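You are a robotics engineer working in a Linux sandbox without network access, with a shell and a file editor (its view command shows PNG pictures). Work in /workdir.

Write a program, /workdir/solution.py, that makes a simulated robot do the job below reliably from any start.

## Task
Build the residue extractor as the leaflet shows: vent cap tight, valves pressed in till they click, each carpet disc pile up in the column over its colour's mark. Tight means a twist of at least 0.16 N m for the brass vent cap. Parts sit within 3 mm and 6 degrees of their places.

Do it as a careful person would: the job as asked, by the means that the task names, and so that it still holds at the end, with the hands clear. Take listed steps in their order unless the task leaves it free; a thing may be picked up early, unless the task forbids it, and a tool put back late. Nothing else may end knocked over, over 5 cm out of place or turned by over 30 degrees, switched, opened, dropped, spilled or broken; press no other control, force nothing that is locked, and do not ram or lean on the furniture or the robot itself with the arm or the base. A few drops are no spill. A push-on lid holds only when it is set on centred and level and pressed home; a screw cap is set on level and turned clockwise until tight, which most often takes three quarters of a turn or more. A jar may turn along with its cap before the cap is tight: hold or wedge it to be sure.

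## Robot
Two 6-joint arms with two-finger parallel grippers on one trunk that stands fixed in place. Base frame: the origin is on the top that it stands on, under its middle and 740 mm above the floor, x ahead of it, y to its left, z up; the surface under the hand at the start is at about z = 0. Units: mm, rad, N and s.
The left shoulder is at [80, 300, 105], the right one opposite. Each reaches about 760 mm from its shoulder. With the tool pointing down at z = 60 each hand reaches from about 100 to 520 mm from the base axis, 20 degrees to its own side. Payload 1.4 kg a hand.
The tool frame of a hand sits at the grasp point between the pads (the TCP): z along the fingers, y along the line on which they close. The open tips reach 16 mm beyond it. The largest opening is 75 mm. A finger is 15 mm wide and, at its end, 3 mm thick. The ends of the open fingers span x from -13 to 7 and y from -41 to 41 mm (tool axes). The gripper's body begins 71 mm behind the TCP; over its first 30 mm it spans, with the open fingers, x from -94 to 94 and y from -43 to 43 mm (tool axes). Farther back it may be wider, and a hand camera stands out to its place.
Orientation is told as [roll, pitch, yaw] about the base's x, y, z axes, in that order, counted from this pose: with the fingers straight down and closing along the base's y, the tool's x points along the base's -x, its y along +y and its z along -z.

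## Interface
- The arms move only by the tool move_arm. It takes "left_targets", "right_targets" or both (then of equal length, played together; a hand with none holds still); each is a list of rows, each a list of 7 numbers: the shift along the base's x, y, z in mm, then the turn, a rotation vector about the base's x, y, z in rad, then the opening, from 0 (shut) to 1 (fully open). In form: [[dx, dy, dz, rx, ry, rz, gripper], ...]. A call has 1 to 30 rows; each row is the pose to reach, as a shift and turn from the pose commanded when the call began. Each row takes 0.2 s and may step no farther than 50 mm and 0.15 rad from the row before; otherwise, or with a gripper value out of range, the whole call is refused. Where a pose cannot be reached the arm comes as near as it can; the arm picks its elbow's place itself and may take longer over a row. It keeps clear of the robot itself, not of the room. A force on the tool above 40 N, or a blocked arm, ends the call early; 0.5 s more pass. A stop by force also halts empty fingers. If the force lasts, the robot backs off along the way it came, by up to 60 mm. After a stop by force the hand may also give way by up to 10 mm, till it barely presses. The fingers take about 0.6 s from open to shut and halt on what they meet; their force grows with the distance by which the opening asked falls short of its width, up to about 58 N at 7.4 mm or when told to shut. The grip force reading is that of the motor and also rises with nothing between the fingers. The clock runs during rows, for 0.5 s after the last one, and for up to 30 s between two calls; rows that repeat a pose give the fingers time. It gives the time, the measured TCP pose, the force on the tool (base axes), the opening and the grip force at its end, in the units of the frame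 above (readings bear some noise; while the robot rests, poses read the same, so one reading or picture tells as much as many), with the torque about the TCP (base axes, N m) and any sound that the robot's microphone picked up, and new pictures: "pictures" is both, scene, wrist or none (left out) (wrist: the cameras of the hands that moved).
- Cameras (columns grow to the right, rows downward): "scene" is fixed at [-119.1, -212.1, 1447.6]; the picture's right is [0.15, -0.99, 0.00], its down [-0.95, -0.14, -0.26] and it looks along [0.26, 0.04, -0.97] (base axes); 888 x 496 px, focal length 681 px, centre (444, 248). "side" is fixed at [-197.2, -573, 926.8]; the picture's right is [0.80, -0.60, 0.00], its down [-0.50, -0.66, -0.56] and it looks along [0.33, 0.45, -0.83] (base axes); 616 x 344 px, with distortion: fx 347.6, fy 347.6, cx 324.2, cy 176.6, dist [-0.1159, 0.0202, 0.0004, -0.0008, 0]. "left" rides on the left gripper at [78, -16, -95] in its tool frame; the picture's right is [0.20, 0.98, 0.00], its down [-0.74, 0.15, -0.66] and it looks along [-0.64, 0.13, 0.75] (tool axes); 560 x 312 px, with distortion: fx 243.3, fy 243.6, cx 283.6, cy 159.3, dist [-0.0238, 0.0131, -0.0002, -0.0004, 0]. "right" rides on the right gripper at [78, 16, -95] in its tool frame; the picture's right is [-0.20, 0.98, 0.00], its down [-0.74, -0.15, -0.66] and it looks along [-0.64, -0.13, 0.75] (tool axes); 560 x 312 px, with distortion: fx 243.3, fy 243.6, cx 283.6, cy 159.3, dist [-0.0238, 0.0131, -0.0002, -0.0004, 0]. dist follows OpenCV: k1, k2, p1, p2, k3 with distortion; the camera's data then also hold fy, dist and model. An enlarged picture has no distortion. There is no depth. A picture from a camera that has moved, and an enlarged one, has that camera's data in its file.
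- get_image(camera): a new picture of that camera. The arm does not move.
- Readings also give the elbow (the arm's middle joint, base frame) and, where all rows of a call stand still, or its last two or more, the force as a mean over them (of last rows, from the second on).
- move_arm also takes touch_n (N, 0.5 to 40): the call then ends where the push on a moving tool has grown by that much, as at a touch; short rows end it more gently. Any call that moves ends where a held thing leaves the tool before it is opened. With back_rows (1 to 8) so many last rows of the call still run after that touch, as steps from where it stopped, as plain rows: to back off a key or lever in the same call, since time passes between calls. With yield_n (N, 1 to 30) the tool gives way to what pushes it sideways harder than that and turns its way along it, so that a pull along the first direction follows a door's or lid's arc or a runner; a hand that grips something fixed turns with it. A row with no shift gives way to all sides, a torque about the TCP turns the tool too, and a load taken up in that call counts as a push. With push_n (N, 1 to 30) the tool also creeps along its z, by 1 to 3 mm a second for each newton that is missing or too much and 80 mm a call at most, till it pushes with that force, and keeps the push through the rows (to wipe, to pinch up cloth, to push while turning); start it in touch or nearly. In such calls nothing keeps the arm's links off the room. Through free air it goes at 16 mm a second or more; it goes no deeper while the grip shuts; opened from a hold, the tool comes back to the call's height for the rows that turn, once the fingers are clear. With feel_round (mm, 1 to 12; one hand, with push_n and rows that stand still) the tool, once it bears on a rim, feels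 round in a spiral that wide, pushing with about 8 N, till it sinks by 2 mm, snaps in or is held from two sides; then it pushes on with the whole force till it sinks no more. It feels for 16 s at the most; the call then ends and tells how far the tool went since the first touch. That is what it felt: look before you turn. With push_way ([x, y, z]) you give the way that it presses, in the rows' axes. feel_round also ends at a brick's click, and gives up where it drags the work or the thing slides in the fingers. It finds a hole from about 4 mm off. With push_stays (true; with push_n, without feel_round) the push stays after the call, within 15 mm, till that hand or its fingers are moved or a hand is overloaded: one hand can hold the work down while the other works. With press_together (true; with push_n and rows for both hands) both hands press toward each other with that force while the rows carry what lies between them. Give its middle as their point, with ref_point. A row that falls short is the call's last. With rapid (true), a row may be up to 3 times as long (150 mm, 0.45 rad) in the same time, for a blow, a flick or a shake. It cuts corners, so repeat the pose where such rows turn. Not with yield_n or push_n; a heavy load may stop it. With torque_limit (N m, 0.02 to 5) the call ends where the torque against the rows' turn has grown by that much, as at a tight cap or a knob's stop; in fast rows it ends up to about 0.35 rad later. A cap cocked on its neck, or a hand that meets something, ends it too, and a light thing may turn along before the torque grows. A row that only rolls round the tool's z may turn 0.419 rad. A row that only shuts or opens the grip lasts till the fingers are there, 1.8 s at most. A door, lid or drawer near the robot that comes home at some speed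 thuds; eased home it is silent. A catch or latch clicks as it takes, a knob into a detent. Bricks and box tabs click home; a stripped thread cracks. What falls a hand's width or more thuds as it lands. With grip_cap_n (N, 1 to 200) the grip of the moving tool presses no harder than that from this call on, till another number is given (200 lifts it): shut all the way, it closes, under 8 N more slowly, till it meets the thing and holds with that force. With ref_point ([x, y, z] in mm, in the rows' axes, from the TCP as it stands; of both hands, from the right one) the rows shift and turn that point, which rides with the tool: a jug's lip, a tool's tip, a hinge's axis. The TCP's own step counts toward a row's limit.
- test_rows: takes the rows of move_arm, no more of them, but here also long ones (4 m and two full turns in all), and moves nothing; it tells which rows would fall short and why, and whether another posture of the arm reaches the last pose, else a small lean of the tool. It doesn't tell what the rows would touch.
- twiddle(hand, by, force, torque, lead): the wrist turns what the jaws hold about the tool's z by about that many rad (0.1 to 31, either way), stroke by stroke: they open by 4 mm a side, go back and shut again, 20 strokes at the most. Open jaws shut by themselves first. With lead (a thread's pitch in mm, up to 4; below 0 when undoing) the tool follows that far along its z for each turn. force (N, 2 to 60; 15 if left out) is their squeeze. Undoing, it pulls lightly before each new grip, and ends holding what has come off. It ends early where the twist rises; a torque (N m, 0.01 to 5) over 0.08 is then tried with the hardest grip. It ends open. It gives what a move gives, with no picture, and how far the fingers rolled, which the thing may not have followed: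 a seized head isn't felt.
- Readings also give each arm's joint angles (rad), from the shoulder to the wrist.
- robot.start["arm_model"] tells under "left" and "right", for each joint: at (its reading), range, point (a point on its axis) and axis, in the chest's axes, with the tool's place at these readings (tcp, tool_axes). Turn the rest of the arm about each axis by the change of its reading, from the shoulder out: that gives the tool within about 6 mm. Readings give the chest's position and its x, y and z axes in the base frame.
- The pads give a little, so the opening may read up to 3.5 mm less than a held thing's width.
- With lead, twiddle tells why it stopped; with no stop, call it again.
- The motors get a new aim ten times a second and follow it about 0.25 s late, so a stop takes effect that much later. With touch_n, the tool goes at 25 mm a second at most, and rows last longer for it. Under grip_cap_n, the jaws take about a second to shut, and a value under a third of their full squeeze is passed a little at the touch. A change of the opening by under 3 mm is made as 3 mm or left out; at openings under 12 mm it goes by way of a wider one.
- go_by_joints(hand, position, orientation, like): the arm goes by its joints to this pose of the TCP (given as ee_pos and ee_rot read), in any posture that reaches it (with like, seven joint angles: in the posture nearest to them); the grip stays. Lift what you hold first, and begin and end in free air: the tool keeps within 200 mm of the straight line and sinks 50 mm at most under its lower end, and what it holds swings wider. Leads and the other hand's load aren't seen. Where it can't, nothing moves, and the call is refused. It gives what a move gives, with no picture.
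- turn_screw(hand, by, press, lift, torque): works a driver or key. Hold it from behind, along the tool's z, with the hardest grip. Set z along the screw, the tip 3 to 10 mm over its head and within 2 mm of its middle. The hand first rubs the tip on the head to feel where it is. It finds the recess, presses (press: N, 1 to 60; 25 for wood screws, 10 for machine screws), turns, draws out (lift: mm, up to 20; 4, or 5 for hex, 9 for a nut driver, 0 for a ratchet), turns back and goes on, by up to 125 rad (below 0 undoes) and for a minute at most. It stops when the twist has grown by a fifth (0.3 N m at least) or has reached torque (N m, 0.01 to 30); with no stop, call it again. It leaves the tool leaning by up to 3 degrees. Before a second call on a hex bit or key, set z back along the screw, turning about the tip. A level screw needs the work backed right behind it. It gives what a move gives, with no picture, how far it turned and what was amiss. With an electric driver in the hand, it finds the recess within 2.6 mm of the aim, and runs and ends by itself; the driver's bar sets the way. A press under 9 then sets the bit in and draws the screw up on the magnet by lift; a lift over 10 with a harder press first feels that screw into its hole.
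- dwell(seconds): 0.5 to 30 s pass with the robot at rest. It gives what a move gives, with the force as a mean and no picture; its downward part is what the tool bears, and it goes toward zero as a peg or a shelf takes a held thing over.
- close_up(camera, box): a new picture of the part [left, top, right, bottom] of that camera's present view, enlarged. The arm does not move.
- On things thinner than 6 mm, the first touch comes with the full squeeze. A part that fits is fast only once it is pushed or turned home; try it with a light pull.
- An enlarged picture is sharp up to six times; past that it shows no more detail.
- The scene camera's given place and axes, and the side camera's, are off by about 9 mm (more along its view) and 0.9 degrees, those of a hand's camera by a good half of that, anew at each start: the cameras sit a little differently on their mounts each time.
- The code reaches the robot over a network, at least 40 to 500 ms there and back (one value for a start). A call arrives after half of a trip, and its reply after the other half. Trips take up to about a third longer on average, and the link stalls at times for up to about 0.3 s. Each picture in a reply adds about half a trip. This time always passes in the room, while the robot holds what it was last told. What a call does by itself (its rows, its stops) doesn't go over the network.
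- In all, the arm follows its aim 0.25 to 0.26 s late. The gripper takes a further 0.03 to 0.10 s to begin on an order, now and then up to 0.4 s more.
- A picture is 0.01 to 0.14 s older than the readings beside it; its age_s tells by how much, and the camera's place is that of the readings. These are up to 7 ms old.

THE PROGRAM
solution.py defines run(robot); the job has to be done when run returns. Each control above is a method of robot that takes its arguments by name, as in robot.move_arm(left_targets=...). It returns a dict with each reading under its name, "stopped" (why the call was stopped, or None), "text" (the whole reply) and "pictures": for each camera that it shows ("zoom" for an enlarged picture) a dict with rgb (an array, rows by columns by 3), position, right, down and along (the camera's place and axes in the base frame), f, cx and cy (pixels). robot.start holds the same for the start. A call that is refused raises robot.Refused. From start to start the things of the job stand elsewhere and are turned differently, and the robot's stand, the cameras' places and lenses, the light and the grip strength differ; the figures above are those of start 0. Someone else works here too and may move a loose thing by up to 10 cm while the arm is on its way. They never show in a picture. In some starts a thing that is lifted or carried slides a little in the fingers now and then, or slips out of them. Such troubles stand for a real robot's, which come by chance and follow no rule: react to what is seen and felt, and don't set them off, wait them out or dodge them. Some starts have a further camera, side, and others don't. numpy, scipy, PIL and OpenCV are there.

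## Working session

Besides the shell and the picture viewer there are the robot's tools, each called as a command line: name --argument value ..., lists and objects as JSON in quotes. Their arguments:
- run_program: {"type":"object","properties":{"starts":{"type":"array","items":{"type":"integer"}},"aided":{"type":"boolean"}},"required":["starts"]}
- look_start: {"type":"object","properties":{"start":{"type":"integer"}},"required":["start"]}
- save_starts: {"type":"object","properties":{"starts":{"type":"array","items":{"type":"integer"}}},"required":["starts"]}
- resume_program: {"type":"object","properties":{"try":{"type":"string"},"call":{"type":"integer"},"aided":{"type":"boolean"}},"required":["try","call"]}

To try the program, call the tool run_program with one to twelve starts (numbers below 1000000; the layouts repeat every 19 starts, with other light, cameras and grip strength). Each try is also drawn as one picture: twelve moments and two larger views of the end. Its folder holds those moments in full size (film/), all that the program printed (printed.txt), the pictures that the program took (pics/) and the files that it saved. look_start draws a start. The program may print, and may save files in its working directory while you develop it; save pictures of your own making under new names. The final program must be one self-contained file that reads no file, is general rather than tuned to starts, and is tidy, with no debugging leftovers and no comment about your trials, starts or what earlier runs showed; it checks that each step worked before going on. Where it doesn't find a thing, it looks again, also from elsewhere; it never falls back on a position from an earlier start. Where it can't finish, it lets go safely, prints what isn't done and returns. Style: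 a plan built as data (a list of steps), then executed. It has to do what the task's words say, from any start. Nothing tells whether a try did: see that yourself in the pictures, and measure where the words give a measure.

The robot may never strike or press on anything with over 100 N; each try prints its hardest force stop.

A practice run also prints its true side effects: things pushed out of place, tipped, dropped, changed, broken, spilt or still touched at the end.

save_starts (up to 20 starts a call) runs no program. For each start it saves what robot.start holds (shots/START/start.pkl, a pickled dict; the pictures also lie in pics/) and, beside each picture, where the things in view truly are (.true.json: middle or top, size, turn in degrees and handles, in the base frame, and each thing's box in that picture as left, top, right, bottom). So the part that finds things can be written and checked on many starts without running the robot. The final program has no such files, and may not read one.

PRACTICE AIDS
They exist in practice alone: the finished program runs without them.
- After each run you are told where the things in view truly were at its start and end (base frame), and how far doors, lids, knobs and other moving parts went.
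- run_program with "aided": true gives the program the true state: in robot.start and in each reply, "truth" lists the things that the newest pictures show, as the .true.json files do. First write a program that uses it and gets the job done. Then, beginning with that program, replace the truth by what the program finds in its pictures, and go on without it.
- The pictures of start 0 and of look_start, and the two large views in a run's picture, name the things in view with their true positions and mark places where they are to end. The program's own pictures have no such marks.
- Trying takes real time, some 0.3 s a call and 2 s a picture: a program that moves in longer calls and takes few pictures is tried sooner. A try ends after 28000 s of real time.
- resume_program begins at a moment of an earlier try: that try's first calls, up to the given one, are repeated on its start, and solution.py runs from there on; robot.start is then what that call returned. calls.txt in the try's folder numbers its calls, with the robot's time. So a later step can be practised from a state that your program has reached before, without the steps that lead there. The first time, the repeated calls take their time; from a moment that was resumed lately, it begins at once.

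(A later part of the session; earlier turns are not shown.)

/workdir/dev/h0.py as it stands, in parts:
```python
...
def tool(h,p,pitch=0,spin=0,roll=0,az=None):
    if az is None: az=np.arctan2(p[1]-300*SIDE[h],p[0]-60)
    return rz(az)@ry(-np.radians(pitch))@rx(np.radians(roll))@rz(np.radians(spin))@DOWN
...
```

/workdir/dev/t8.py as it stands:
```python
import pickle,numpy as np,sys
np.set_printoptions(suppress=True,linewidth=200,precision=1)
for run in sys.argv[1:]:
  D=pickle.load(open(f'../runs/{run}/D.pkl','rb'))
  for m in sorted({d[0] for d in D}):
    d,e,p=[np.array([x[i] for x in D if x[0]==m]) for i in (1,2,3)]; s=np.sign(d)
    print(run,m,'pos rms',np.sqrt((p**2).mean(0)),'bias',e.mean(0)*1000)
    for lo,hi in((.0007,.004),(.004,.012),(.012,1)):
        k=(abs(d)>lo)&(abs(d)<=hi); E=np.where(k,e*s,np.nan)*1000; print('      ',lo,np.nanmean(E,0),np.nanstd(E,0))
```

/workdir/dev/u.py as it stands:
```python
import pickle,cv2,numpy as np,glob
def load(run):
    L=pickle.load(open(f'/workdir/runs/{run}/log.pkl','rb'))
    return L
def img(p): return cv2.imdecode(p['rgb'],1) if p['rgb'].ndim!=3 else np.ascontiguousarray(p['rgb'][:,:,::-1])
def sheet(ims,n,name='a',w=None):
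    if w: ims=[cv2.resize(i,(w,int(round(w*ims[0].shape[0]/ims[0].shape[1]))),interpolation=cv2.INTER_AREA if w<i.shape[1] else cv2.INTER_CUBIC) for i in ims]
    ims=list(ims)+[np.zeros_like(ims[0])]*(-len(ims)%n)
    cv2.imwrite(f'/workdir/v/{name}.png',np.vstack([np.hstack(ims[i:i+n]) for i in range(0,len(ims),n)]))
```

run_program --starts '[0,19]'

```text
start 0: the program ran to its end; ended at 239 s after 122 calls; force stops 0; side effects: none; picture: runs/008_start0/film.png
truly, at the start (base frame, mm): orange vial rack middle [435.0, -8.0, 31.0], turned -83.0 degrees; white extractor lid middle [452.0, -270.0, 21.0], turned -80.0 degrees; collecting vial middle [157.0, -217.0, 28.0], turned -144.0 degrees; filter column middle [489.0, 264.0, 34.0], turned -159.0 degrees; blue carpet disc middle [206.0, -507.0, 7.0], turned -50.0 degrees; collecting vial middle [134.0, -425.0, 28.0], turned 143.0 degrees; filter column middle [402.0, 263.0, 34.0], turned 126.0 degrees; yellow carpet disc middle [401.0, -402.0, 10.0], turned -180.0 degrees; collecting vial middle [139.0, -99.0, 28.0], turned 180.0 degrees; filter column middle [222.0, 36.0, 34.0], turned -166.0 degrees; red carpet disc middle [454.0, -411.0, 7.0], turned -65.0 degrees; collecting vial middle [244.0, -337.0, 28.0], turned -111.0 degrees; filter column middle [95.0, 114.0, 34.0], turned 6.0 degrees; green carpet disc middle [420.0, -458.0, 7.0], turned 37.0 degrees; teal flow valve middle [179.0, -35.0, 10.0], turned -144.0 degrees; teal flow valve middle [318.0, 69.0, 10.0], turned -85.0 degrees
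truly, at the end (base frame, mm): orange vial rack middle [435.0, -8.0, 31.0], turned -83.0 degrees; white extractor lid middle [452.0, -270.0, 21.0], turned -80.0 degrees; collecting vial middle [157.0, -217.0, 28.0], turned -144.0 degrees; filter column middle [489.0, 264.0, 34.0], turned -159.0 degrees; blue carpet disc middle [206.0, -507.0, 7.0], turned -50.0 degrees; collecting vial middle [134.0, -425.0, 28.0], turned 143.0 degrees; filter column middle [402.0, 263.0, 34.0], turned 126.0 degrees; yellow carpet disc middle [401.0, -402.0, 10.0], turned -180.0 degrees; collecting vial middle [139.0, -99.0, 28.0], turned 180.0 degrees; filter column middle [222.0, 36.0, 34.0], turned -166.0 degrees; red carpet disc middle [454.0, -411.0, 7.0], turned -65.0 degrees; collecting vial middle [244.0, -337.0, 28.0], turned -111.0 degrees; filter column middle [95.0, 114.0, 34.0], turned 6.0 degrees; green carpet disc middle [420.0, -458.0, 7.0], turned 37.0 degrees; teal flow valve middle [179.0, -35.0, 10.0], turned -144.0 degrees; teal flow valve middle [318.0, 69.0, 10.0], turned -85.0 degrees

start 19: the program ran to its end; ended at 253 s after 122 calls; force stops 0; side effects: none; picture: runs/008_start19/film.png
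truly, at the start (base frame, mm): orange vial rack middle [435.0, -8.0, 31.0], turned -83.0 degrees; white extractor lid middle [452.0, -270.0, 21.0], turned -80.0 degrees; collecting vial middle [157.0, -217.0, 28.0], turned -144.0 degrees; filter column middle [489.0, 264.0, 34.0], turned -159.0 degrees; blue carpet disc middle [206.0, -507.0, 7.0], turned -50.0 degrees; collecting vial middle [134.0, -425.0, 28.0], turned 143.0 degrees; filter column middle [402.0, 263.0, 34.0], turned 126.0 degrees; yellow carpet disc middle [401.0, -402.0, 10.0], turned -180.0 degrees; collecting vial middle [139.0, -99.0, 28.0], turned 180.0 degrees; filter column middle [222.0, 36.0, 34.0], turned -166.0 degrees; red carpet disc middle [454.0, -411.0, 7.0], turned -65.0 degrees; collecting vial middle [244.0, -337.0, 28.0], turned -111.0 degrees; filter column middle [95.0, 114.0, 34.0], turned 6.0 degrees; green carpet disc middle [420.0, -458.0, 7.0], turned 37.0 degrees; teal flow valve middle [179.0, -35.0, 10.0], turned -144.0 degrees; teal flow valve middle [318.0, 69.0, 10.0], turned -85.0 degrees
truly, at the end (base frame, mm): orange vial rack middle [435.0, -8.0, 31.0], turned -83.0 degrees; white extractor lid middle [452.0, -270.0, 21.0], turned -80.0 degrees; collecting vial middle [157.0, -217.0, 28.0], turned -144.0 degrees; filter column middle [489.0, 264.0, 34.0], turned -159.0 degrees; blue carpet disc middle [206.0, -507.0, 7.0], turned -50.0 degrees; collecting vial middle [134.0, -425.0, 28.0], turned 143.0 degrees; filter column middle [402.0, 263.0, 34.0], turned 126.0 degrees; yellow carpet disc middle [401.0, -402.0, 10.0], turned -180.0 degrees; collecting vial middle [139.0, -99.0, 28.0], turned 180.0 degrees; filter column middle [222.0, 36.0,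 34.0], turned -166.0 degrees; red carpet disc middle [454.0, -411.0, 7.0], turned -65.0 degrees; collecting vial middle [244.0, -337.0, 28.0], turned -111.0 degrees; filter column middle [95.0, 114.0, 34.0], turned 6.0 degrees; green carpet disc middle [420.0, -458.0, 7.0], turned 37.0 degrees; teal flow valve middle [179.0, -35.0, 10.0], turned -144.0 degrees; teal flow valve middle [318.0, 69.0, 10.0], turned -85.0 degrees
```

```bash
cd /workdir/dev; python t8.py 008_start0 008_start19
```

```text
008_start0 A pos rms [0.8 0.7 1.6] bias [ 0.9  3.2  0.7  2.  -0.5 -0.1]
       0.0007 [-0.   2.1 -0.5  2.2  0.4  0.9] [1.5 2.1 2.  0.9 2.5 2. ]
       0.004 [-1.4  1.3 -0.8 -0.2 -1.8 -1.1] [1.2 5.  2.6 3.5 2.2 2.1]
       0.012 [-1.   0.1  1.2 -0.4 -0.9 -2.2] [1.9 4.6 3.2 2.5 2.1 2.1]
008_start0 B pos rms [1.4 1.5 2.9] bias [ 0.7  8.3 -1.2  2.6  1.2  0.7]
       0.0007 [-0.7 -0.7 -2.3 -0.5 -0.3 -0.8] [2.  2.8 1.2 1.8 1.1 0.9]
       0.004 [-2.7 -6.2 -4.4 -4.5 -4.3 -5.5] [1.9 5.6 2.1 2.9 2.  1.9]
       0.012 [ -3.2 -10.1  -4.6  -8.   -8.3  -6.8] [1.1 5.4 2.1 4.3 2.8 1.1]
008_start0 C pos rms [0.9 0.7 1.6] bias [ 1.7  3.1  1.4  1.6 -0.2  0.5]
       0.0007 [-1.5  2.9 -2.9 -0.9 -2.9 -2.8] [2.1 4.5 2.9 3.1 1.3 1. ]
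       0.004 [-3.1 -1.3 -2.8 -1.  -3.2 -2.5] [1.2 4.2 2.  2.6 1.8 1.5]
       0.012 [-1.8  2.6 -0.9 -2.5 -3.7 -3.2] [2.5 4.2 3.8 2.2 1.7 1.1]
008_start0 D pos rms [2.2 2.  2.7] bias [-0.4  2.6  0.8  5.2  0.1  0.2]
       0.0007 [-0.7 -2.5 -1.7 -1.9 -1.5 -1.3] [1.6 1.  1.3 1.3 0.8 1.6]
       0.004 [-2.5 -5.2 -6.6 -5.  -5.7 -5.2] [2.  3.3 1.6 0.9 1.7 1.4]
       0.012 [ -4.   -7.6  -9.  -13.6 -12.8  -9.9] [2.4 3.4 1.2 2.1 3.1 2.6]
008_start0 E pos rms [1.  1.1 2.2] bias [ 1.3  7.  -0.9  2.6  3.3  1.1]
       0.0007 [-0.2 -1.7 -0.7  0.1 -1.4 -1.6] [2.2 4.6 2.7 2.6 2.8 1.6]
       0.004 [-1.9 -5.2 -1.9 -1.5 -1.4 -3.6] [2.2 5.  2.  3.2 2.5 1.9]
       0.012 [-3.7 -6.7 -2.4 -5.6 -6.2 -5.7] [2.1 5.8 2.8 2.2 3.3 1.7]
008_start19 A pos rms [1.2 0.8 1.9] bias [ 1.3  1.4  3.8  0.7 -0.6  0.6]
       0.0007 [-0.6  3.   2.8 -1.  -0.2 -0.9] [0.8 2.8 4.  1.2 1.4 2. ]
       0.004 [-2.8  0.4 -2.1  1.1 -1.7 -0.8] [1.6 3.4 4.9 2.4 2.1 1.9]
       0.012 [-1.4  2.1  2.2 -0.8 -1.6 -3. ] [2.4 4.1 4.5 2.5 2.3 1.9]
008_start19 B pos rms [1.5 1.4 3.1] bias [0.9 6.  0.6 2.2 1.7 1.2]
       0.0007 [-0.8 -1.8 -1.8  0.7 -0.8 -2.2] [0.4 0.3 1.3 1.  0.4 1. ]
       0.004 [-3.1 -4.3 -3.8 -4.7 -3.6 -5.5] [1.7 2.6 1.7 2.1 2.4 1.8]
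       0.012 [-3.2 -9.6 -8.1 -6.7 -7.7 -6.4] [1.9 4.6 2.4 4.8 3.7 2.2]
008_start19 C pos rms [1.2 0.9 1.8] bias [ 1.5  2.1  3.   1.5 -0.3  1. ]
       0.0007 [-1.7  1.7 -0.9 -1.1 -2.8 -2.9] [2.1 3.  4.8 1.6 1.7 1.6]
       0.004 [-3.4  1.2 -2.8 -1.3 -2.7 -2.4] [1.5 4.2 4.2 2.7 2.3 3. ]
       0.012 [-2.8  3.  -0.2 -2.7 -4.9 -3.7] [1.6 3.6 3.  3.1 1.3 1.8]
008_start19 D pos rms [2.5 2.2 2.9] bias [0.2 1.9 2.5 5.4 0.1 1. ]
       0.0007 [-1.5 -2.2 -2.3 -0.6 -1.4 -1.9] [1.1 1.  1.3 0.7 0.9 0.9]
       0.004 [-3.7 -5.1 -7.2 -4.5 -4.8 -5.3] [2.1 3.1 1.9 1.2 1.8 1.5]
       0.012 [ -5.4  -9.2  -7.1 -13.  -11.5 -11.5] [2.8 3.4 2.6 3.7 2.2 0.8]
008_start19 E pos rms [1.  1.  2.1] bias [ 1.5  5.9 -0.   3.3  3.4  1.7]
       0.0007 [-0.6 -0.7 -0.2  0.8 -0.7 -1.4] [1.8 4.1 1.1 2.5 2.3 1. ]
       0.004 [-1.4 -6.5 -2.  -2.  -2.4 -3.9] [1.9 0.9 2.5 4.3 2.6 2. ]
       0.012 [-3.7 -5.  -1.4 -5.5 -5.8 -4.8] [2.4 6.2 3.2 3.  4.1 1.5]
```

```bash
cd /workdir/dev; python -c "
from u import *
L=load('006_start0')
for i,(m,k,r,c) in enumerate(L):
    if r['pictures']: print(i,m,k.get('camera'),np.round(k.get('box',[])),list(r['pictures']),[round(p['f']) for p in r['pictures'].values()],r.get('left_opening'),r.get('right_opening'))
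" | tail -40; python -c "
import pickle
s=pickle.load(open('/workdir/dev/st1.pkl','rb'))
for x in s:
    if isinstance(x,dict): print({k:round(float(v),1) for k,v in x.items()})
"
```

```text
0 start None [] ['scene', 'right', 'left', 'side'] [681, 243, 243, 348] 74.9 74.9
6 close_up scene [212. 109. 513. 277.] ['zoom'] [2012] None None
7 close_up scene [349. 145. 458. 206.] ['zoom'] [5522] None None
9 close_up scene [212. 109. 513. 277.] ['zoom'] [2014] None None
10 close_up scene [349. 145. 458. 206.] ['zoom'] [5531] None None
12 close_up scene [214. 109. 514. 277.] ['zoom'] [2013] None None
13 close_up scene [350. 144. 459. 205.] ['zoom'] [5526] None None
15 close_up scene [213. 108. 513. 276.] ['zoom'] [2015] None None
16 close_up scene [349. 144. 458. 205.] ['zoom'] [5531] None None
18 close_up scene [213. 108. 513. 276.] ['zoom'] [2016] None None
19 close_up scene [349. 144. 458. 205.] ['zoom'] [5531] None None
21 move_arm None [] ['left'] [243] 74.9 74.9
22 close_up left [181.  92. 385. 206.] ['zoom'] [662] None None
23 move_arm None [] ['left'] [243] 44.6 74.9
24 close_up left [181.  92. 385. 206.] ['zoom'] [662] None None
25 move_arm None [] ['left'] [243] 22.7 74.9
26 close_up left [181.  92. 385. 206.] ['zoom'] [661] None None
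27 move_arm None [] ['left'] [243] 0.0 74.9
28 close_up left [181.  92. 385. 206.] ['zoom'] [661] None None
32 move_arm None [] ['right'] [243] 0.0 74.9
33 close_up right [181.  92. 386. 206.] ['zoom'] [661] None None
34 move_arm None [] ['right'] [243] 0.0 45.0
35 close_up right [181.  92. 386. 206.] ['zoom'] [661] None None
36 move_arm None [] ['right'] [243] 0.0 23.0
37 close_up right [181.  92. 386. 206.] ['zoom'] [661] None None
38 move_arm None [] ['right'] [243] 0.0 0.0
39 close_up right [181.  92. 386. 206.] ['zoom'] [661] None None
{'v_rs': 4.0, 'v_z1': 11.0, 'v_r1': 9.4, 'v_z2': 18.9, 'v_r2': 9.6, 'v_h': 33.9, 'v_ri': 9.1, 'c_rs': 3.1, 'c_z1': 17.3, 'c_z1b': 21.3, 'c_r': 9.5, 'c_b0': 21.3, 'c_b1': 37.2, 'c_z2': 47.4, 'c_z3': 54.6, 'c_R': 14.4, 'c_z4': 54.7, 'c_h': 66.1, 'c_ri': 11.1, 'l_a': 95.9, 'l_b': 36.9, 'l_z0': 8.0, 'l_z1': 13.5, 'l_ba': 83.4, 'l_bb': 13.8, 'l_z2': 27.7, 'l_pr': 7.7, 'l_pi': 5.3, 'l_h': 40.9, 'l_p': 40.0, 'r_a': 88.9, 'r_b': 29.8, 'r_t': 3.2, 'r_r': 14.7, 'r_ri': 11.4, 'r_z': 24.8, 'r_ha': 2.8, 'r_hb': 13.4, 'r_h': 61.5, 'r_p': 40.0, 'b_x0': -104.6, 'b_x1': 165.0, 'b_y0': -67.3, 'b_y1': 43.3, 'b_t': 14.5, 't_a': 95.9, 't_b': 36.9, 't_h': 86.7, 't_w': 5.9, 'm_y': -53.0, 'm_a': 13.1, 'm_b': 9.1, 'm_p': 40.0, 'g_x0': 96.2, 'g_x1': 158.0, 'g_y0': -19.2, 'g_y1': 19.6, 'g_h': 49.2, 's_x': 140.1, 's_y': -0.1, 's_r': 6.6, 's_z': 85.0, 's_r2': 3.6, 's_h': 91.4, 'k_r': 13.7, 'k_z': 12.9, 'k_r2': 13.5, 'k_h': 16.6, 'i_r': 11.0, 'i_h': 55.9, 'i_b0': 36.4, 'i_b1': 47.5, 'i_ri': 7.9, 'd_r': 10.4, 'd_t': 2.5, 'd_h': 13.0, 'p_a': 102.2, 'p_b': 49.8, 'p_t': 7.0, 'p_px': 54.0, 'p_py': 28.2, 'p_r': 8.8, 'p_ri': 4.4, 'p_h': 19.2}
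```

```bash
cd /workdir/dev; python -c "
from u import *
L=load('006_start0')
ims=[img(list(L[i][2]['pictures'].values())[0]) for i in (21,22,25,26,27,28)]
sheet(ims,2,'a',w=800)
"
```

```text
(no output)
```

View /workdir/v/a.png

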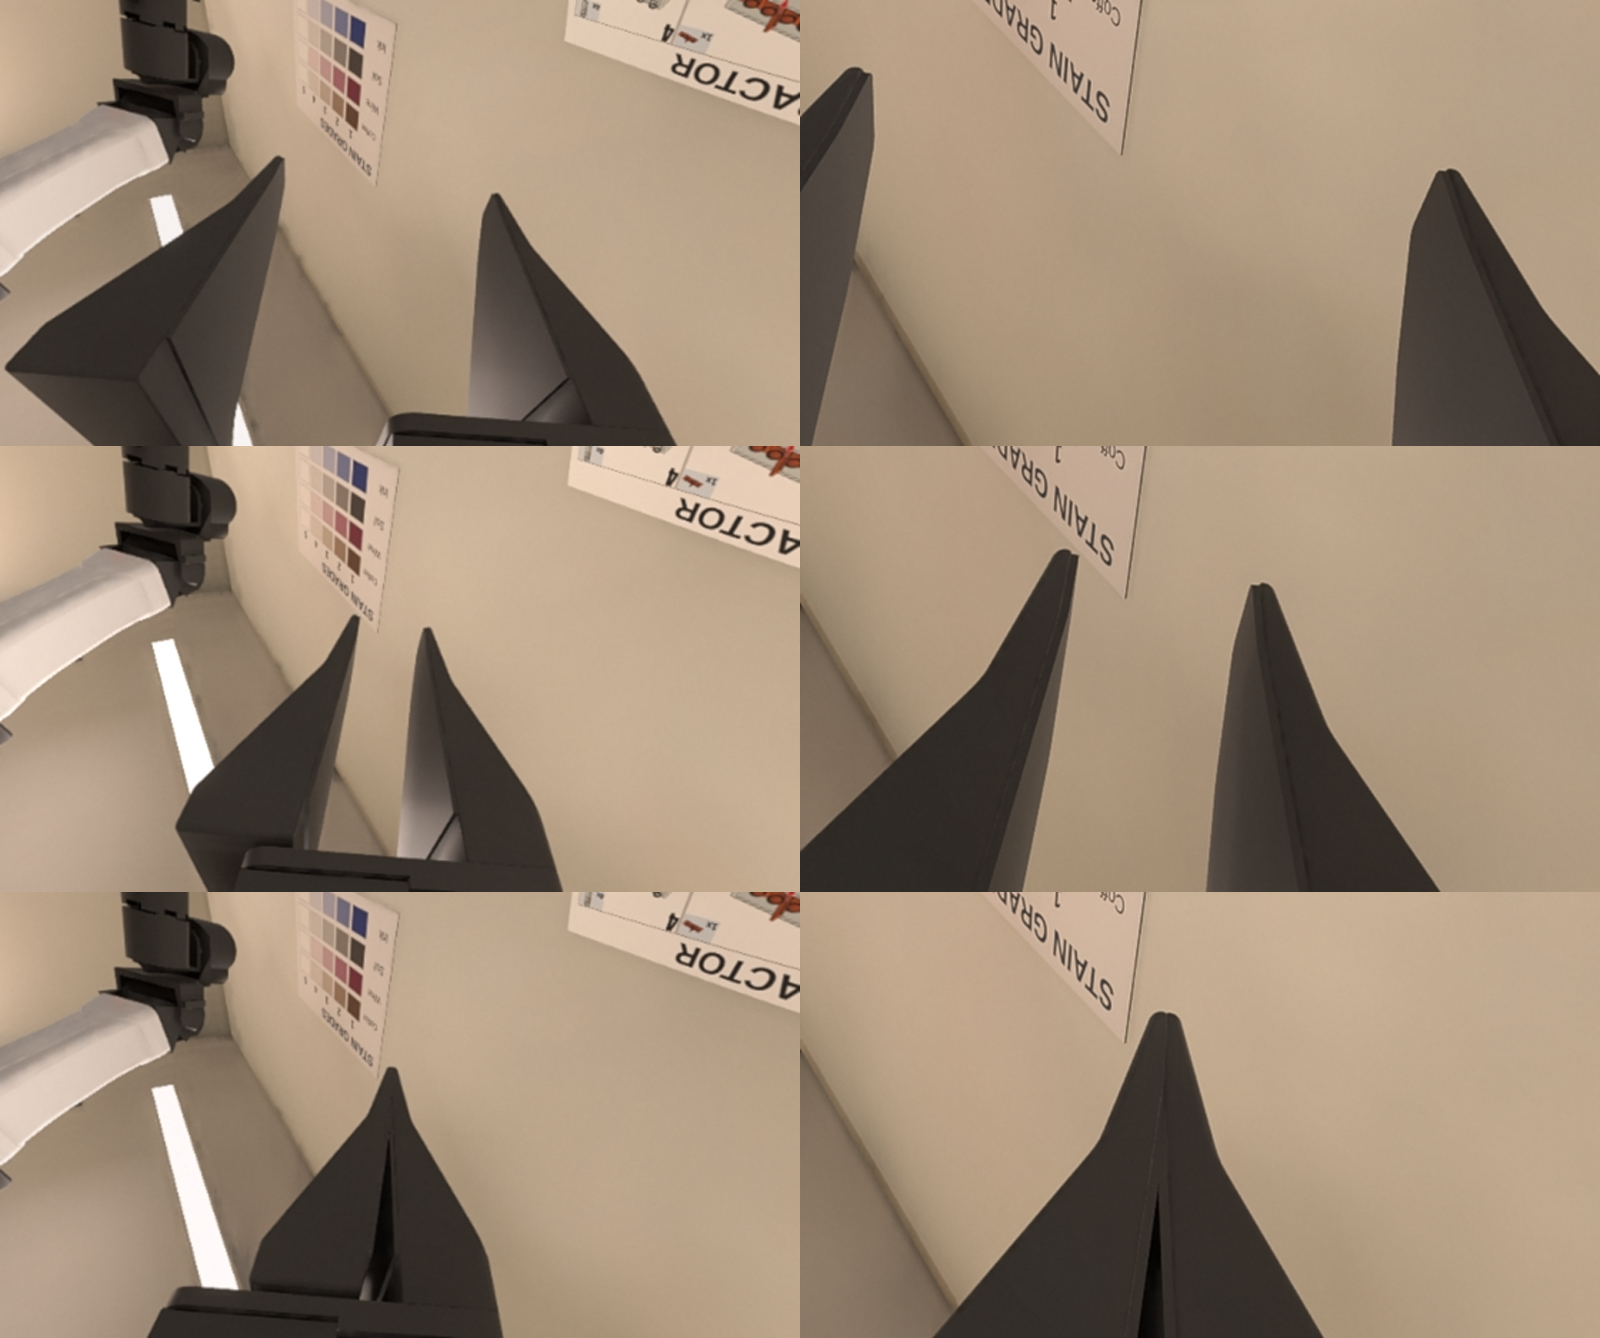

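```bash
cd /workdir/dev; python -c "
from u import *
L=load('004_start0')
ims=[]
for i,(m,k,r,c) in enumerate(L):
    if m=='close_up' and k['camera']!='scene':
        im=img(r['pictures']['zoom']).copy(); cv2.putText(im,str(i),(5,25),0,.8,(0,0,255),2); ims.append(im)
print(len(ims))
sheet(ims[:24],4,'a',w=480)
"
```

```text
24
```

View /workdir/v/a.png

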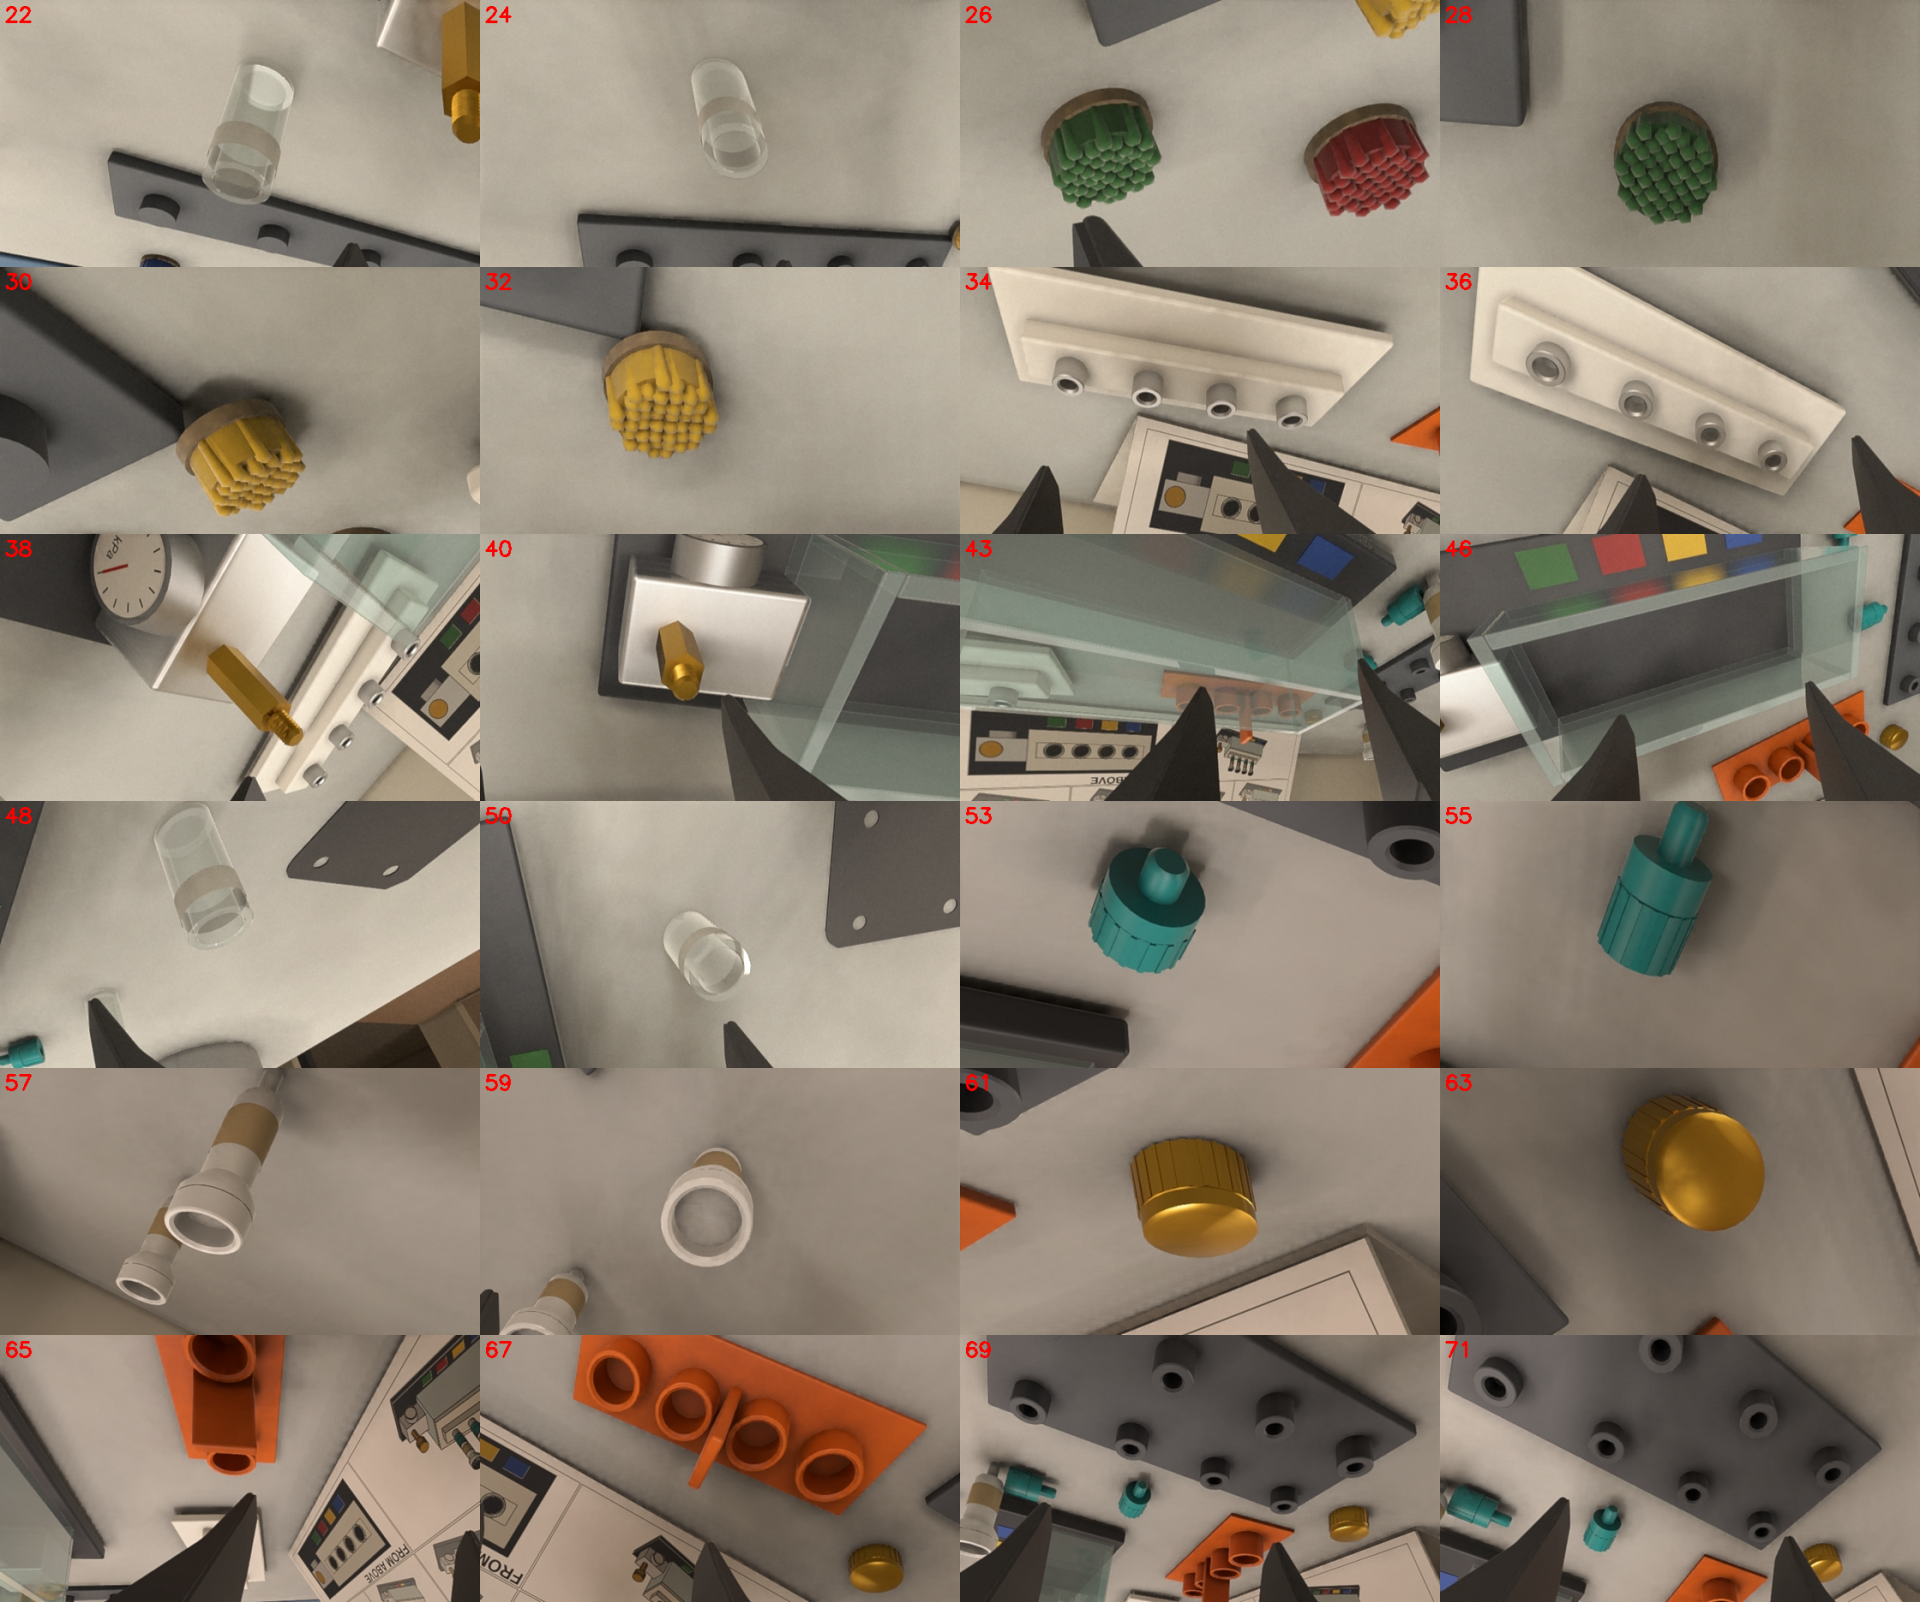

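```bash
mkdir -p /workdir/src; cd /workdir/src
cat > p1_geometry.py <<'E'
"""Builds the residue extractor with two soft-jointed arms.

Every part has a wire-and-solid model. Fitting those models to the edges in
the pictures feeds one Kalman filter, which holds the poses of the parts, of
the cameras and the errors of the joint readings. The job is a list of steps;
for each of them a grasp and a path are searched in that picture of the table,
and the hand camera steers the last millimetres and checks the outcome.
Lengths are in mm, angles in rad, poses are 4 x 4 matrices in the base frame.
"""
import itertools
import math
from dataclasses import dataclass
from functools import cached_property, lru_cache

import cv2
import numpy as np
from scipy.spatial import ConvexHull
from scipy.spatial.transform import Rotation

norm = np.linalg.norm
UP = np.array([0.0, 0.0, 1.0])


# ---------------------------------------------------------------- geometry

def frame(place=(0, 0, 0), axes=None):
    pose = np.eye(4)
    pose[:3, 3] = place
    if axes is not None:
        pose[:3, :3] = axes
    return pose


def turn(axis, angle):
    """The pose that turns about x, y or z (axis 0, 1 or 2)."""
    pose, i, j = np.eye(4), (axis + 1) % 3, (axis + 2) % 3
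    pose[i, i] = pose[j, j] = math.cos(angle)
    pose[j, i] = math.sin(angle)
    pose[i, j] = -pose[j, i]
    return pose


def inverse(pose):
    return frame(-pose[:3, :3].T @ pose[:3, 3], pose[:3, :3].T)


def carry(pose, points):
    return np.asarray(points, float) @ pose[:3, :3].T + pose[:3, 3]


def shifted(pose, offset):
    return frame(offset) @ pose


def unit(vector):
    return np.asarray(vector, float) / (norm(vector) + 1e-12)


def rotation(vector):
    return cv2.Rodrigues(np.array(vector, float))[0]


def rotation_vector(axes):
    return Rotation.from_matrix(axes).as_rotvec()


def swing(start, end):
    """The smallest rotation that takes one direction to another."""
    axis = np.cross(start, end)
    angle = math.atan2(norm(axis), np.dot(start, end))
    if norm(axis) < 1e-9:
        axis = np.cross(start, [0.6, 0.8, 0.01])
    return rotation(unit(axis) * angle)


def angle_between(a, b):
    return math.atan2(norm(np.cross(a, b)), np.dot(a, b))


def nudged(pose, twist, pivot):
    """The pose turned by twist[3:] about the pivot and shifted by twist[:3]."""
    axes = rotation(twist[3:])
    return frame(pivot + twist[:3] - axes @ pivot, axes) @ pose


def twist_between(start, end, pivot):
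    """The twist about the pivot that nudges one pose into the other."""
    move = end @ inverse(start)
    return np.r_[carry(move, pivot) - pivot, rotation_vector(move[:3, :3])]


def cross_matrix(v):
    return np.array([[0, -v[2], v[1]], [v[2], 0, -v[0]], [-v[1], v[0], 0]])


def spaced(start, end, step):
    """Evenly spaced points after start, up to and including end."""
    start, end = np.asarray(start, float), np.asarray(end, float)
    count = max(1, math.ceil(np.max(np.abs(end - start) / step)))
    return start + (end - start) * np.arange(1, count + 1)[:, None] / count


# -------------------------------------------------------------- kinematics

SIDES = {"left": 1, "right": -1}
FINGERS_DOWN = np.diag([-1.0, 1.0, -1.0])
JOINT_AXES = (2, 1, 1, 1, 0, 2)
LINKS = ((20, 0, 0), (0, 0, 264), (-60, 0, 245), (0, 0, 74), (0, 0, 0), (44, 0, 166.3))
JOINT_LOW = np.array([-2.583, -1.535, 0.035, -1.535, -1.535, -2.059])
JOINT_HIGH = np.array([2.583, 2.059, 3.054, 1.535, 1.535, 2.059])


def arm_root(side):
    return np.array([60.0, 300.0 * side, 105.0])


def joint_frames(side, joints):
    """The frame after each of the six joints, then that of the tool."""
    pose, frames = frame(arm_root(side)), []
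    for axis, angle, link in zip(JOINT_AXES, joints, LINKS):
        pose = pose @ turn(axis, angle)
        frames.append(pose)
        pose = pose @ frame(link)
    return frames + [pose]


def tool_pose(side, joints):
    return joint_frames(side, joints)[-1]


def joint_twists(side, joints, point):
    """How a point on the tool shifts and turns with each joint (6 x 6)."""
    frames = np.array(joint_frames(side, joints)[:6])
    axes = frames[range(6), :3, JOINT_AXES]
    return np.c_[np.cross(axes, point - frames[:, :3, 3]), axes].T


def solve_joints(side, poses):
    """Joint angles for one tool pose or an array of them; NaN out of reach."""
    axes = poses[..., :3, :3]
    wrist = poses[..., :3, 3] - axes @ LINKS[5] - arm_root(side)
    swivel = np.arctan2(wrist[..., 1], wrist[..., 0])
    cos, sin = np.cos(swivel)[..., None], np.sin(swivel)[..., None]
    ahead = cos * axes[..., 0, :] + sin * axes[..., 1, :]
    across = cos * axes[..., 1, :] - sin * axes[..., 0, :]
    pitch = (np.arctan2(ahead[..., 2], axes[..., 2, 2]) + 0.5) % (2 * np.pi) - 0.5
    out = np.hypot(wrist[..., 0], wrist[..., 1]) - LINKS[0][0] - LINKS[3][2] * np.sin(pitch)
    high = wrist[..., 2] - LINKS[3][2] * np.cos(pitch)
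    upper, fore = LINKS[1][2], norm(LINKS[2])
    with np.errstate(invalid="ignore"):
        bend = np.arccos((out ** 2 + high ** 2 - upper ** 2 - fore ** 2) / (2 * upper * fore))
    shoulder = np.arctan2(out, high) - np.arctan2(fore * np.sin(bend), upper + fore * np.cos(bend))
    elbow = bend - math.atan2(LINKS[2][0], LINKS[2][2])
    return np.stack([swivel, shoulder, elbow, pitch - shoulder - elbow,
                     -np.arcsin(np.clip(across[..., 2], -1, 1)),
                     np.arctan2(across[..., 0], across[..., 1])], axis=-1)


def joint_room(joints):
    """How far the joints are from their nearest stop; negative beyond it."""
    room = np.minimum(joints - JOINT_LOW, JOINT_HIGH - joints).min(axis=-1)
    return np.nan_to_num(room, nan=-1.0)
E
cat > p2_shapes.py <<'E'
# ------------------------------------------------------------------ shapes

FACES = 18
EDGE_STEP = 0.4


class Solids:
    """Convex solids, each as its faces' planes and a ball around it."""

    def __init__(self, planes, balls, opaque):
        self.planes, self.balls, self.opaque = planes, balls, opaque

    @staticmethod
    def hull(corners, opaque=True):
        corners = np.asarray(corners, float)
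        planes = np.unique(ConvexHull(corners).equations.round(5) + 0.0, axis=0)
        middle = (corners.min(0) + corners.max(0)) / 2
        ball = np.r_[middle, norm(corners - middle, axis=1).max()]
        return Solids(np.resize(planes, (1, FACES, 4)), ball[None], np.array([opaque]))

    @staticmethod
    def join(groups):
        empty = Solids(np.zeros((0, FACES, 4)), np.zeros((0, 4)), np.zeros(0, bool))
        fields = [(g.planes, g.balls, g.opaque) for g in [empty, *groups]]
        return Solids(*map(np.concatenate, zip(*fields)))

    def pick(self, mask):
        return Solids(self.planes[mask], self.balls[mask], self.opaque[mask])

    def moved(self, pose):
        balls = np.c_[carry(pose, self.balls[:, :3]), self.balls[:, 3]]
        return Solids(self.planes @ inverse(pose), balls, self.opaque)

    def grown(self, by):
        return Solids(self.planes - [0, 0, 0, by], self.balls + [0, 0, 0, by], self.opaque)

    def heights(self, points):
        """The height of each point over each face: faces x solids x points."""
        planes = self.planes.transpose(1, 0, 2).reshape(-1, 4).astype(np.float32)
        heights = planes[:, :3] @ points.T.astype(np.float32) + planes[:, 3:]
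        return heights.reshape(FACES, -1, len(points))

    def clearance(self, balls, limit=40.0):
        """The least distance from a cluster of balls to the solids, up to a limit."""
        low = (balls[:, :3] - balls[:, 3:]).min(0)
        high = (balls[:, :3] + balls[:, 3:]).max(0)
        centres = self.balls[:, :3]
        near = norm(centres - np.clip(centres, low, high), axis=1) < self.balls[:, 3] + limit
        if not near.any():
            return limit
        return min(limit, float((self.pick(near).heights(balls[:, :3]).max(0) - balls[:, 3]).min()))

    def hide(self, points, eye):
        """Which of the points the opaque solids hide from the eye."""
        if not len(points):
            return np.zeros(0, bool)
        middle = points.mean(0)
        reach, sight = norm(points - middle, axis=1).max(), eye - middle
        along = np.clip((self.balls[:, :3] - middle) @ sight / (sight @ sight), 0, 1)
        apart = norm(self.balls[:, :3] - middle - along[:, None] * sight, axis=1)
        near = self.pick(self.opaque & (apart < self.balls[:, 3] + reach * (1 - along)))
        if not len(near.balls):
            return np.zeros(len(points), bool)
        start = near.heights(points)
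        fall = start - near.heights(eye[None]) + np.float32(1e-7)
        crossing = start / fall
        enter = np.where(fall > 0, crossing, 0).max(0)
        leave = np.where(fall < 0, crossing, 1).min(0)
        return (np.maximum(enter, 0) < np.minimum(leave, 1)).any(0)


class Shape:
    """A rigid thing: the edges that show in pictures, and its solid bulk."""

    def __init__(self):
        self.curves, self.flanks, self.pieces, self.skin = [], [], [], []

    def line(self, *corners):
        for start, end in zip(corners, corners[1:]):
            points = spaced(start, end, EDGE_STEP)
            way = np.broadcast_to(unit(np.subtract(end, start)), points.shape)
            self.curves.append(np.c_[points - way * EDGE_STEP / 2, way])
        return self

    def rectangle(self, xs, ys, z):
        return self.line(*[(xs[i], ys[j], z) for i, j in ((0, 0), (1, 0), (1, 1), (0, 1), (0, 0))])

    def rings(self, *rings, at=(0, 0)):
        for radius, z in rings:
            angle = np.arange(0, 2 * np.pi, EDGE_STEP / radius)
            cos, sin, zero = np.cos(angle), np.sin(angle), 0 * angle
            self.curves.append(np.c_[at[0] + radius * cos, at[1] + radius * sin, z + zero,
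                                     -sin, cos, zero])
        return self

    def bulk(self, corners, opaque=True):
        self.pieces.append(Solids.hull(corners, opaque))
        return self

    def box(self, xs, ys, zs, opaque=True):
        return self.bulk(list(itertools.product(xs, ys, zs)), opaque)

    def frame_of_box(self, xs, ys, zs):
        for x, y in itertools.product(xs, ys):
            self.line((x, y, zs[0]), (x, y, zs[1]))
        return self.rectangle(xs, ys, zs[0]).rectangle(xs, ys, zs[1])

    def block(self, xs, ys, zs):
        return self.frame_of_box(xs, ys, zs).box(xs, ys, zs)

    def turned(self, *profile, at=(0, 0), opaque=True):
        """A body of revolution about z; the profile lists (radius, z) upwards."""
        angle = np.arange(16) * np.pi / 8
        for low, high in zip(profile, profile[1:]):
            if high[1] > low[1]:
                self.flanks.append((*at, *low, *high))
                self.bulk([(at[0] + r * math.cos(a), at[1] + r * math.sin(a), z)
                           for r, z in (low, high) for a in angle], opaque)
        return self

    @cached_property
    def solids(self):
        return Solids.join(self.pieces)

    @cached_property
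    def wires(self):
        return np.vstack(self.curves)

    @cached_property
    def middle(self):
        return (self.wires[:, :3].min(0) + self.wires[:, :3].max(0)) / 2

    @cached_property
    def radius(self):
        return norm(self.wires[:, :3] - self.middle, axis=1).max()

    def edges(self, eye, step):
        """Points and directions of the wires and of the outline as seen from the eye."""
        found = [self.wires[::max(1, round(step / EDGE_STEP))]]
        for x, y, r0, z0, r1, z1 in self.flanks:
            reach = r0 + (r1 - r0) * (eye[2] - z0) / (z1 - z0)
            cos = reach / (math.hypot(eye[0] - x, eye[1] - y) + 1e-9)
            if abs(cos) > 0.98:
                continue
            count = max(2, round((z1 - z0) / max(step, EDGE_STEP)))
            along = (np.arange(count)[:, None] + 0.5) / count
            for sign in (-1, 1):
                angle = math.atan2(eye[1] - y, eye[0] - x) + sign * math.acos(cos)
                out = np.array([math.cos(angle), math.sin(angle), 0])
                way = out * (r1 - r0) + UP * (z1 - z0)
                points = (x, y, z0) + out * r0 + along * way
                found.append(np.c_[points, np.broadcast_to(unit(way), points.shape)])
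        found = np.vstack(found)
        return found[:, :3], found[:, 3:]
E
cd /workdir/dev; python -c "
from u import *
L=load('006_start0')
a=L[21][2]['pictures']['left']; b=L[22][2]['pictures']['zoom']
print({k:v for k,v in a.items() if k!='rgb'}); print({k:v for k,v in b.items() if k!='rgb'}); print(L[22][1]); print(L[22][2].keys()); print(L[21][2]['text'])
"
```

```text
{'position': array([265.1, -31.1, 198.5]), 'right': array([ 0.8038,  0.564 , -0.189 ]), 'down': array([-0.2483,  0.6069,  0.7551]), 'along': array([ 0.5405, -0.5601,  0.6278]), 'f': 243.3, 'cx': 283.6, 'cy': 159.3, 'fy': 243.6, 'dist': array([-0.0238,  0.0131, -0.0002, -0.0004,  0.    ]), 'model': 'radial', 'age_s': 0.034}
{'position': array([265.1, -31.1, 198.5]), 'right': array([ 0.8038,  0.564 , -0.189 ]), 'down': array([-0.2483,  0.6069,  0.755 ]), 'along': array([ 0.5405, -0.56  ,  0.6279]), 'f': 661.5, 'cx': 281.0, 'cy': 184.5, 'age_s': 0.051}
{'camera': 'left', 'box': [180.896763975482, 91.65653227474036, 385.4065085604882, 205.9077862328444]}
dict_keys(['stopped', 'text', '2.72 times; it has an f, cx and cy of its own', 'truth', 'pictures'])
time_s: 31.4
left_ee_pos: [332.3, -101.9, 273.8]
left_ee_rot: [0.555, -1.543, -1.518]
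left_force: [-0.4, 0.0, -4.5]
left_mean force: [-1.05, -0.46, -4.18]
left_moment: [-0.04, -0.11, 0.11]
left_opening: 74.9
left_finger_force: 0.1
left_joint angles: [0.984, -0.084, 0.0, 2.073, -0.396, 1.592, -0.014]
left_elbow: [59.1, 302.1, 367.8]
right_ee_pos: [298.4, -515.5, 173.3]
right_ee_rot: [0.005, -0.349, -0.728]
right_force: [-1.6, 1.0, -0.5]
right_mean force: [-1.48, 1.44, -0.29]
right_moment: [0.05, 0.0, 0.06]
right_opening: 74.9
right_finger_force: 0.1
right_joint angles: [-0.738, 0.047, 0.0, 1.583, 1.162, 1.564, -0.009]
right_elbow: [83.9, -321.8, 369.0]
left joints allow a turn about the tool's z of: [1.92, -1.92]
chest position: [0.0, -0.1, 105.1]
chest axes: [[1.0, 0.0, 0.0], [0.0, 1.0, 0.0], [0.0, 0.0, 1.0]]
```

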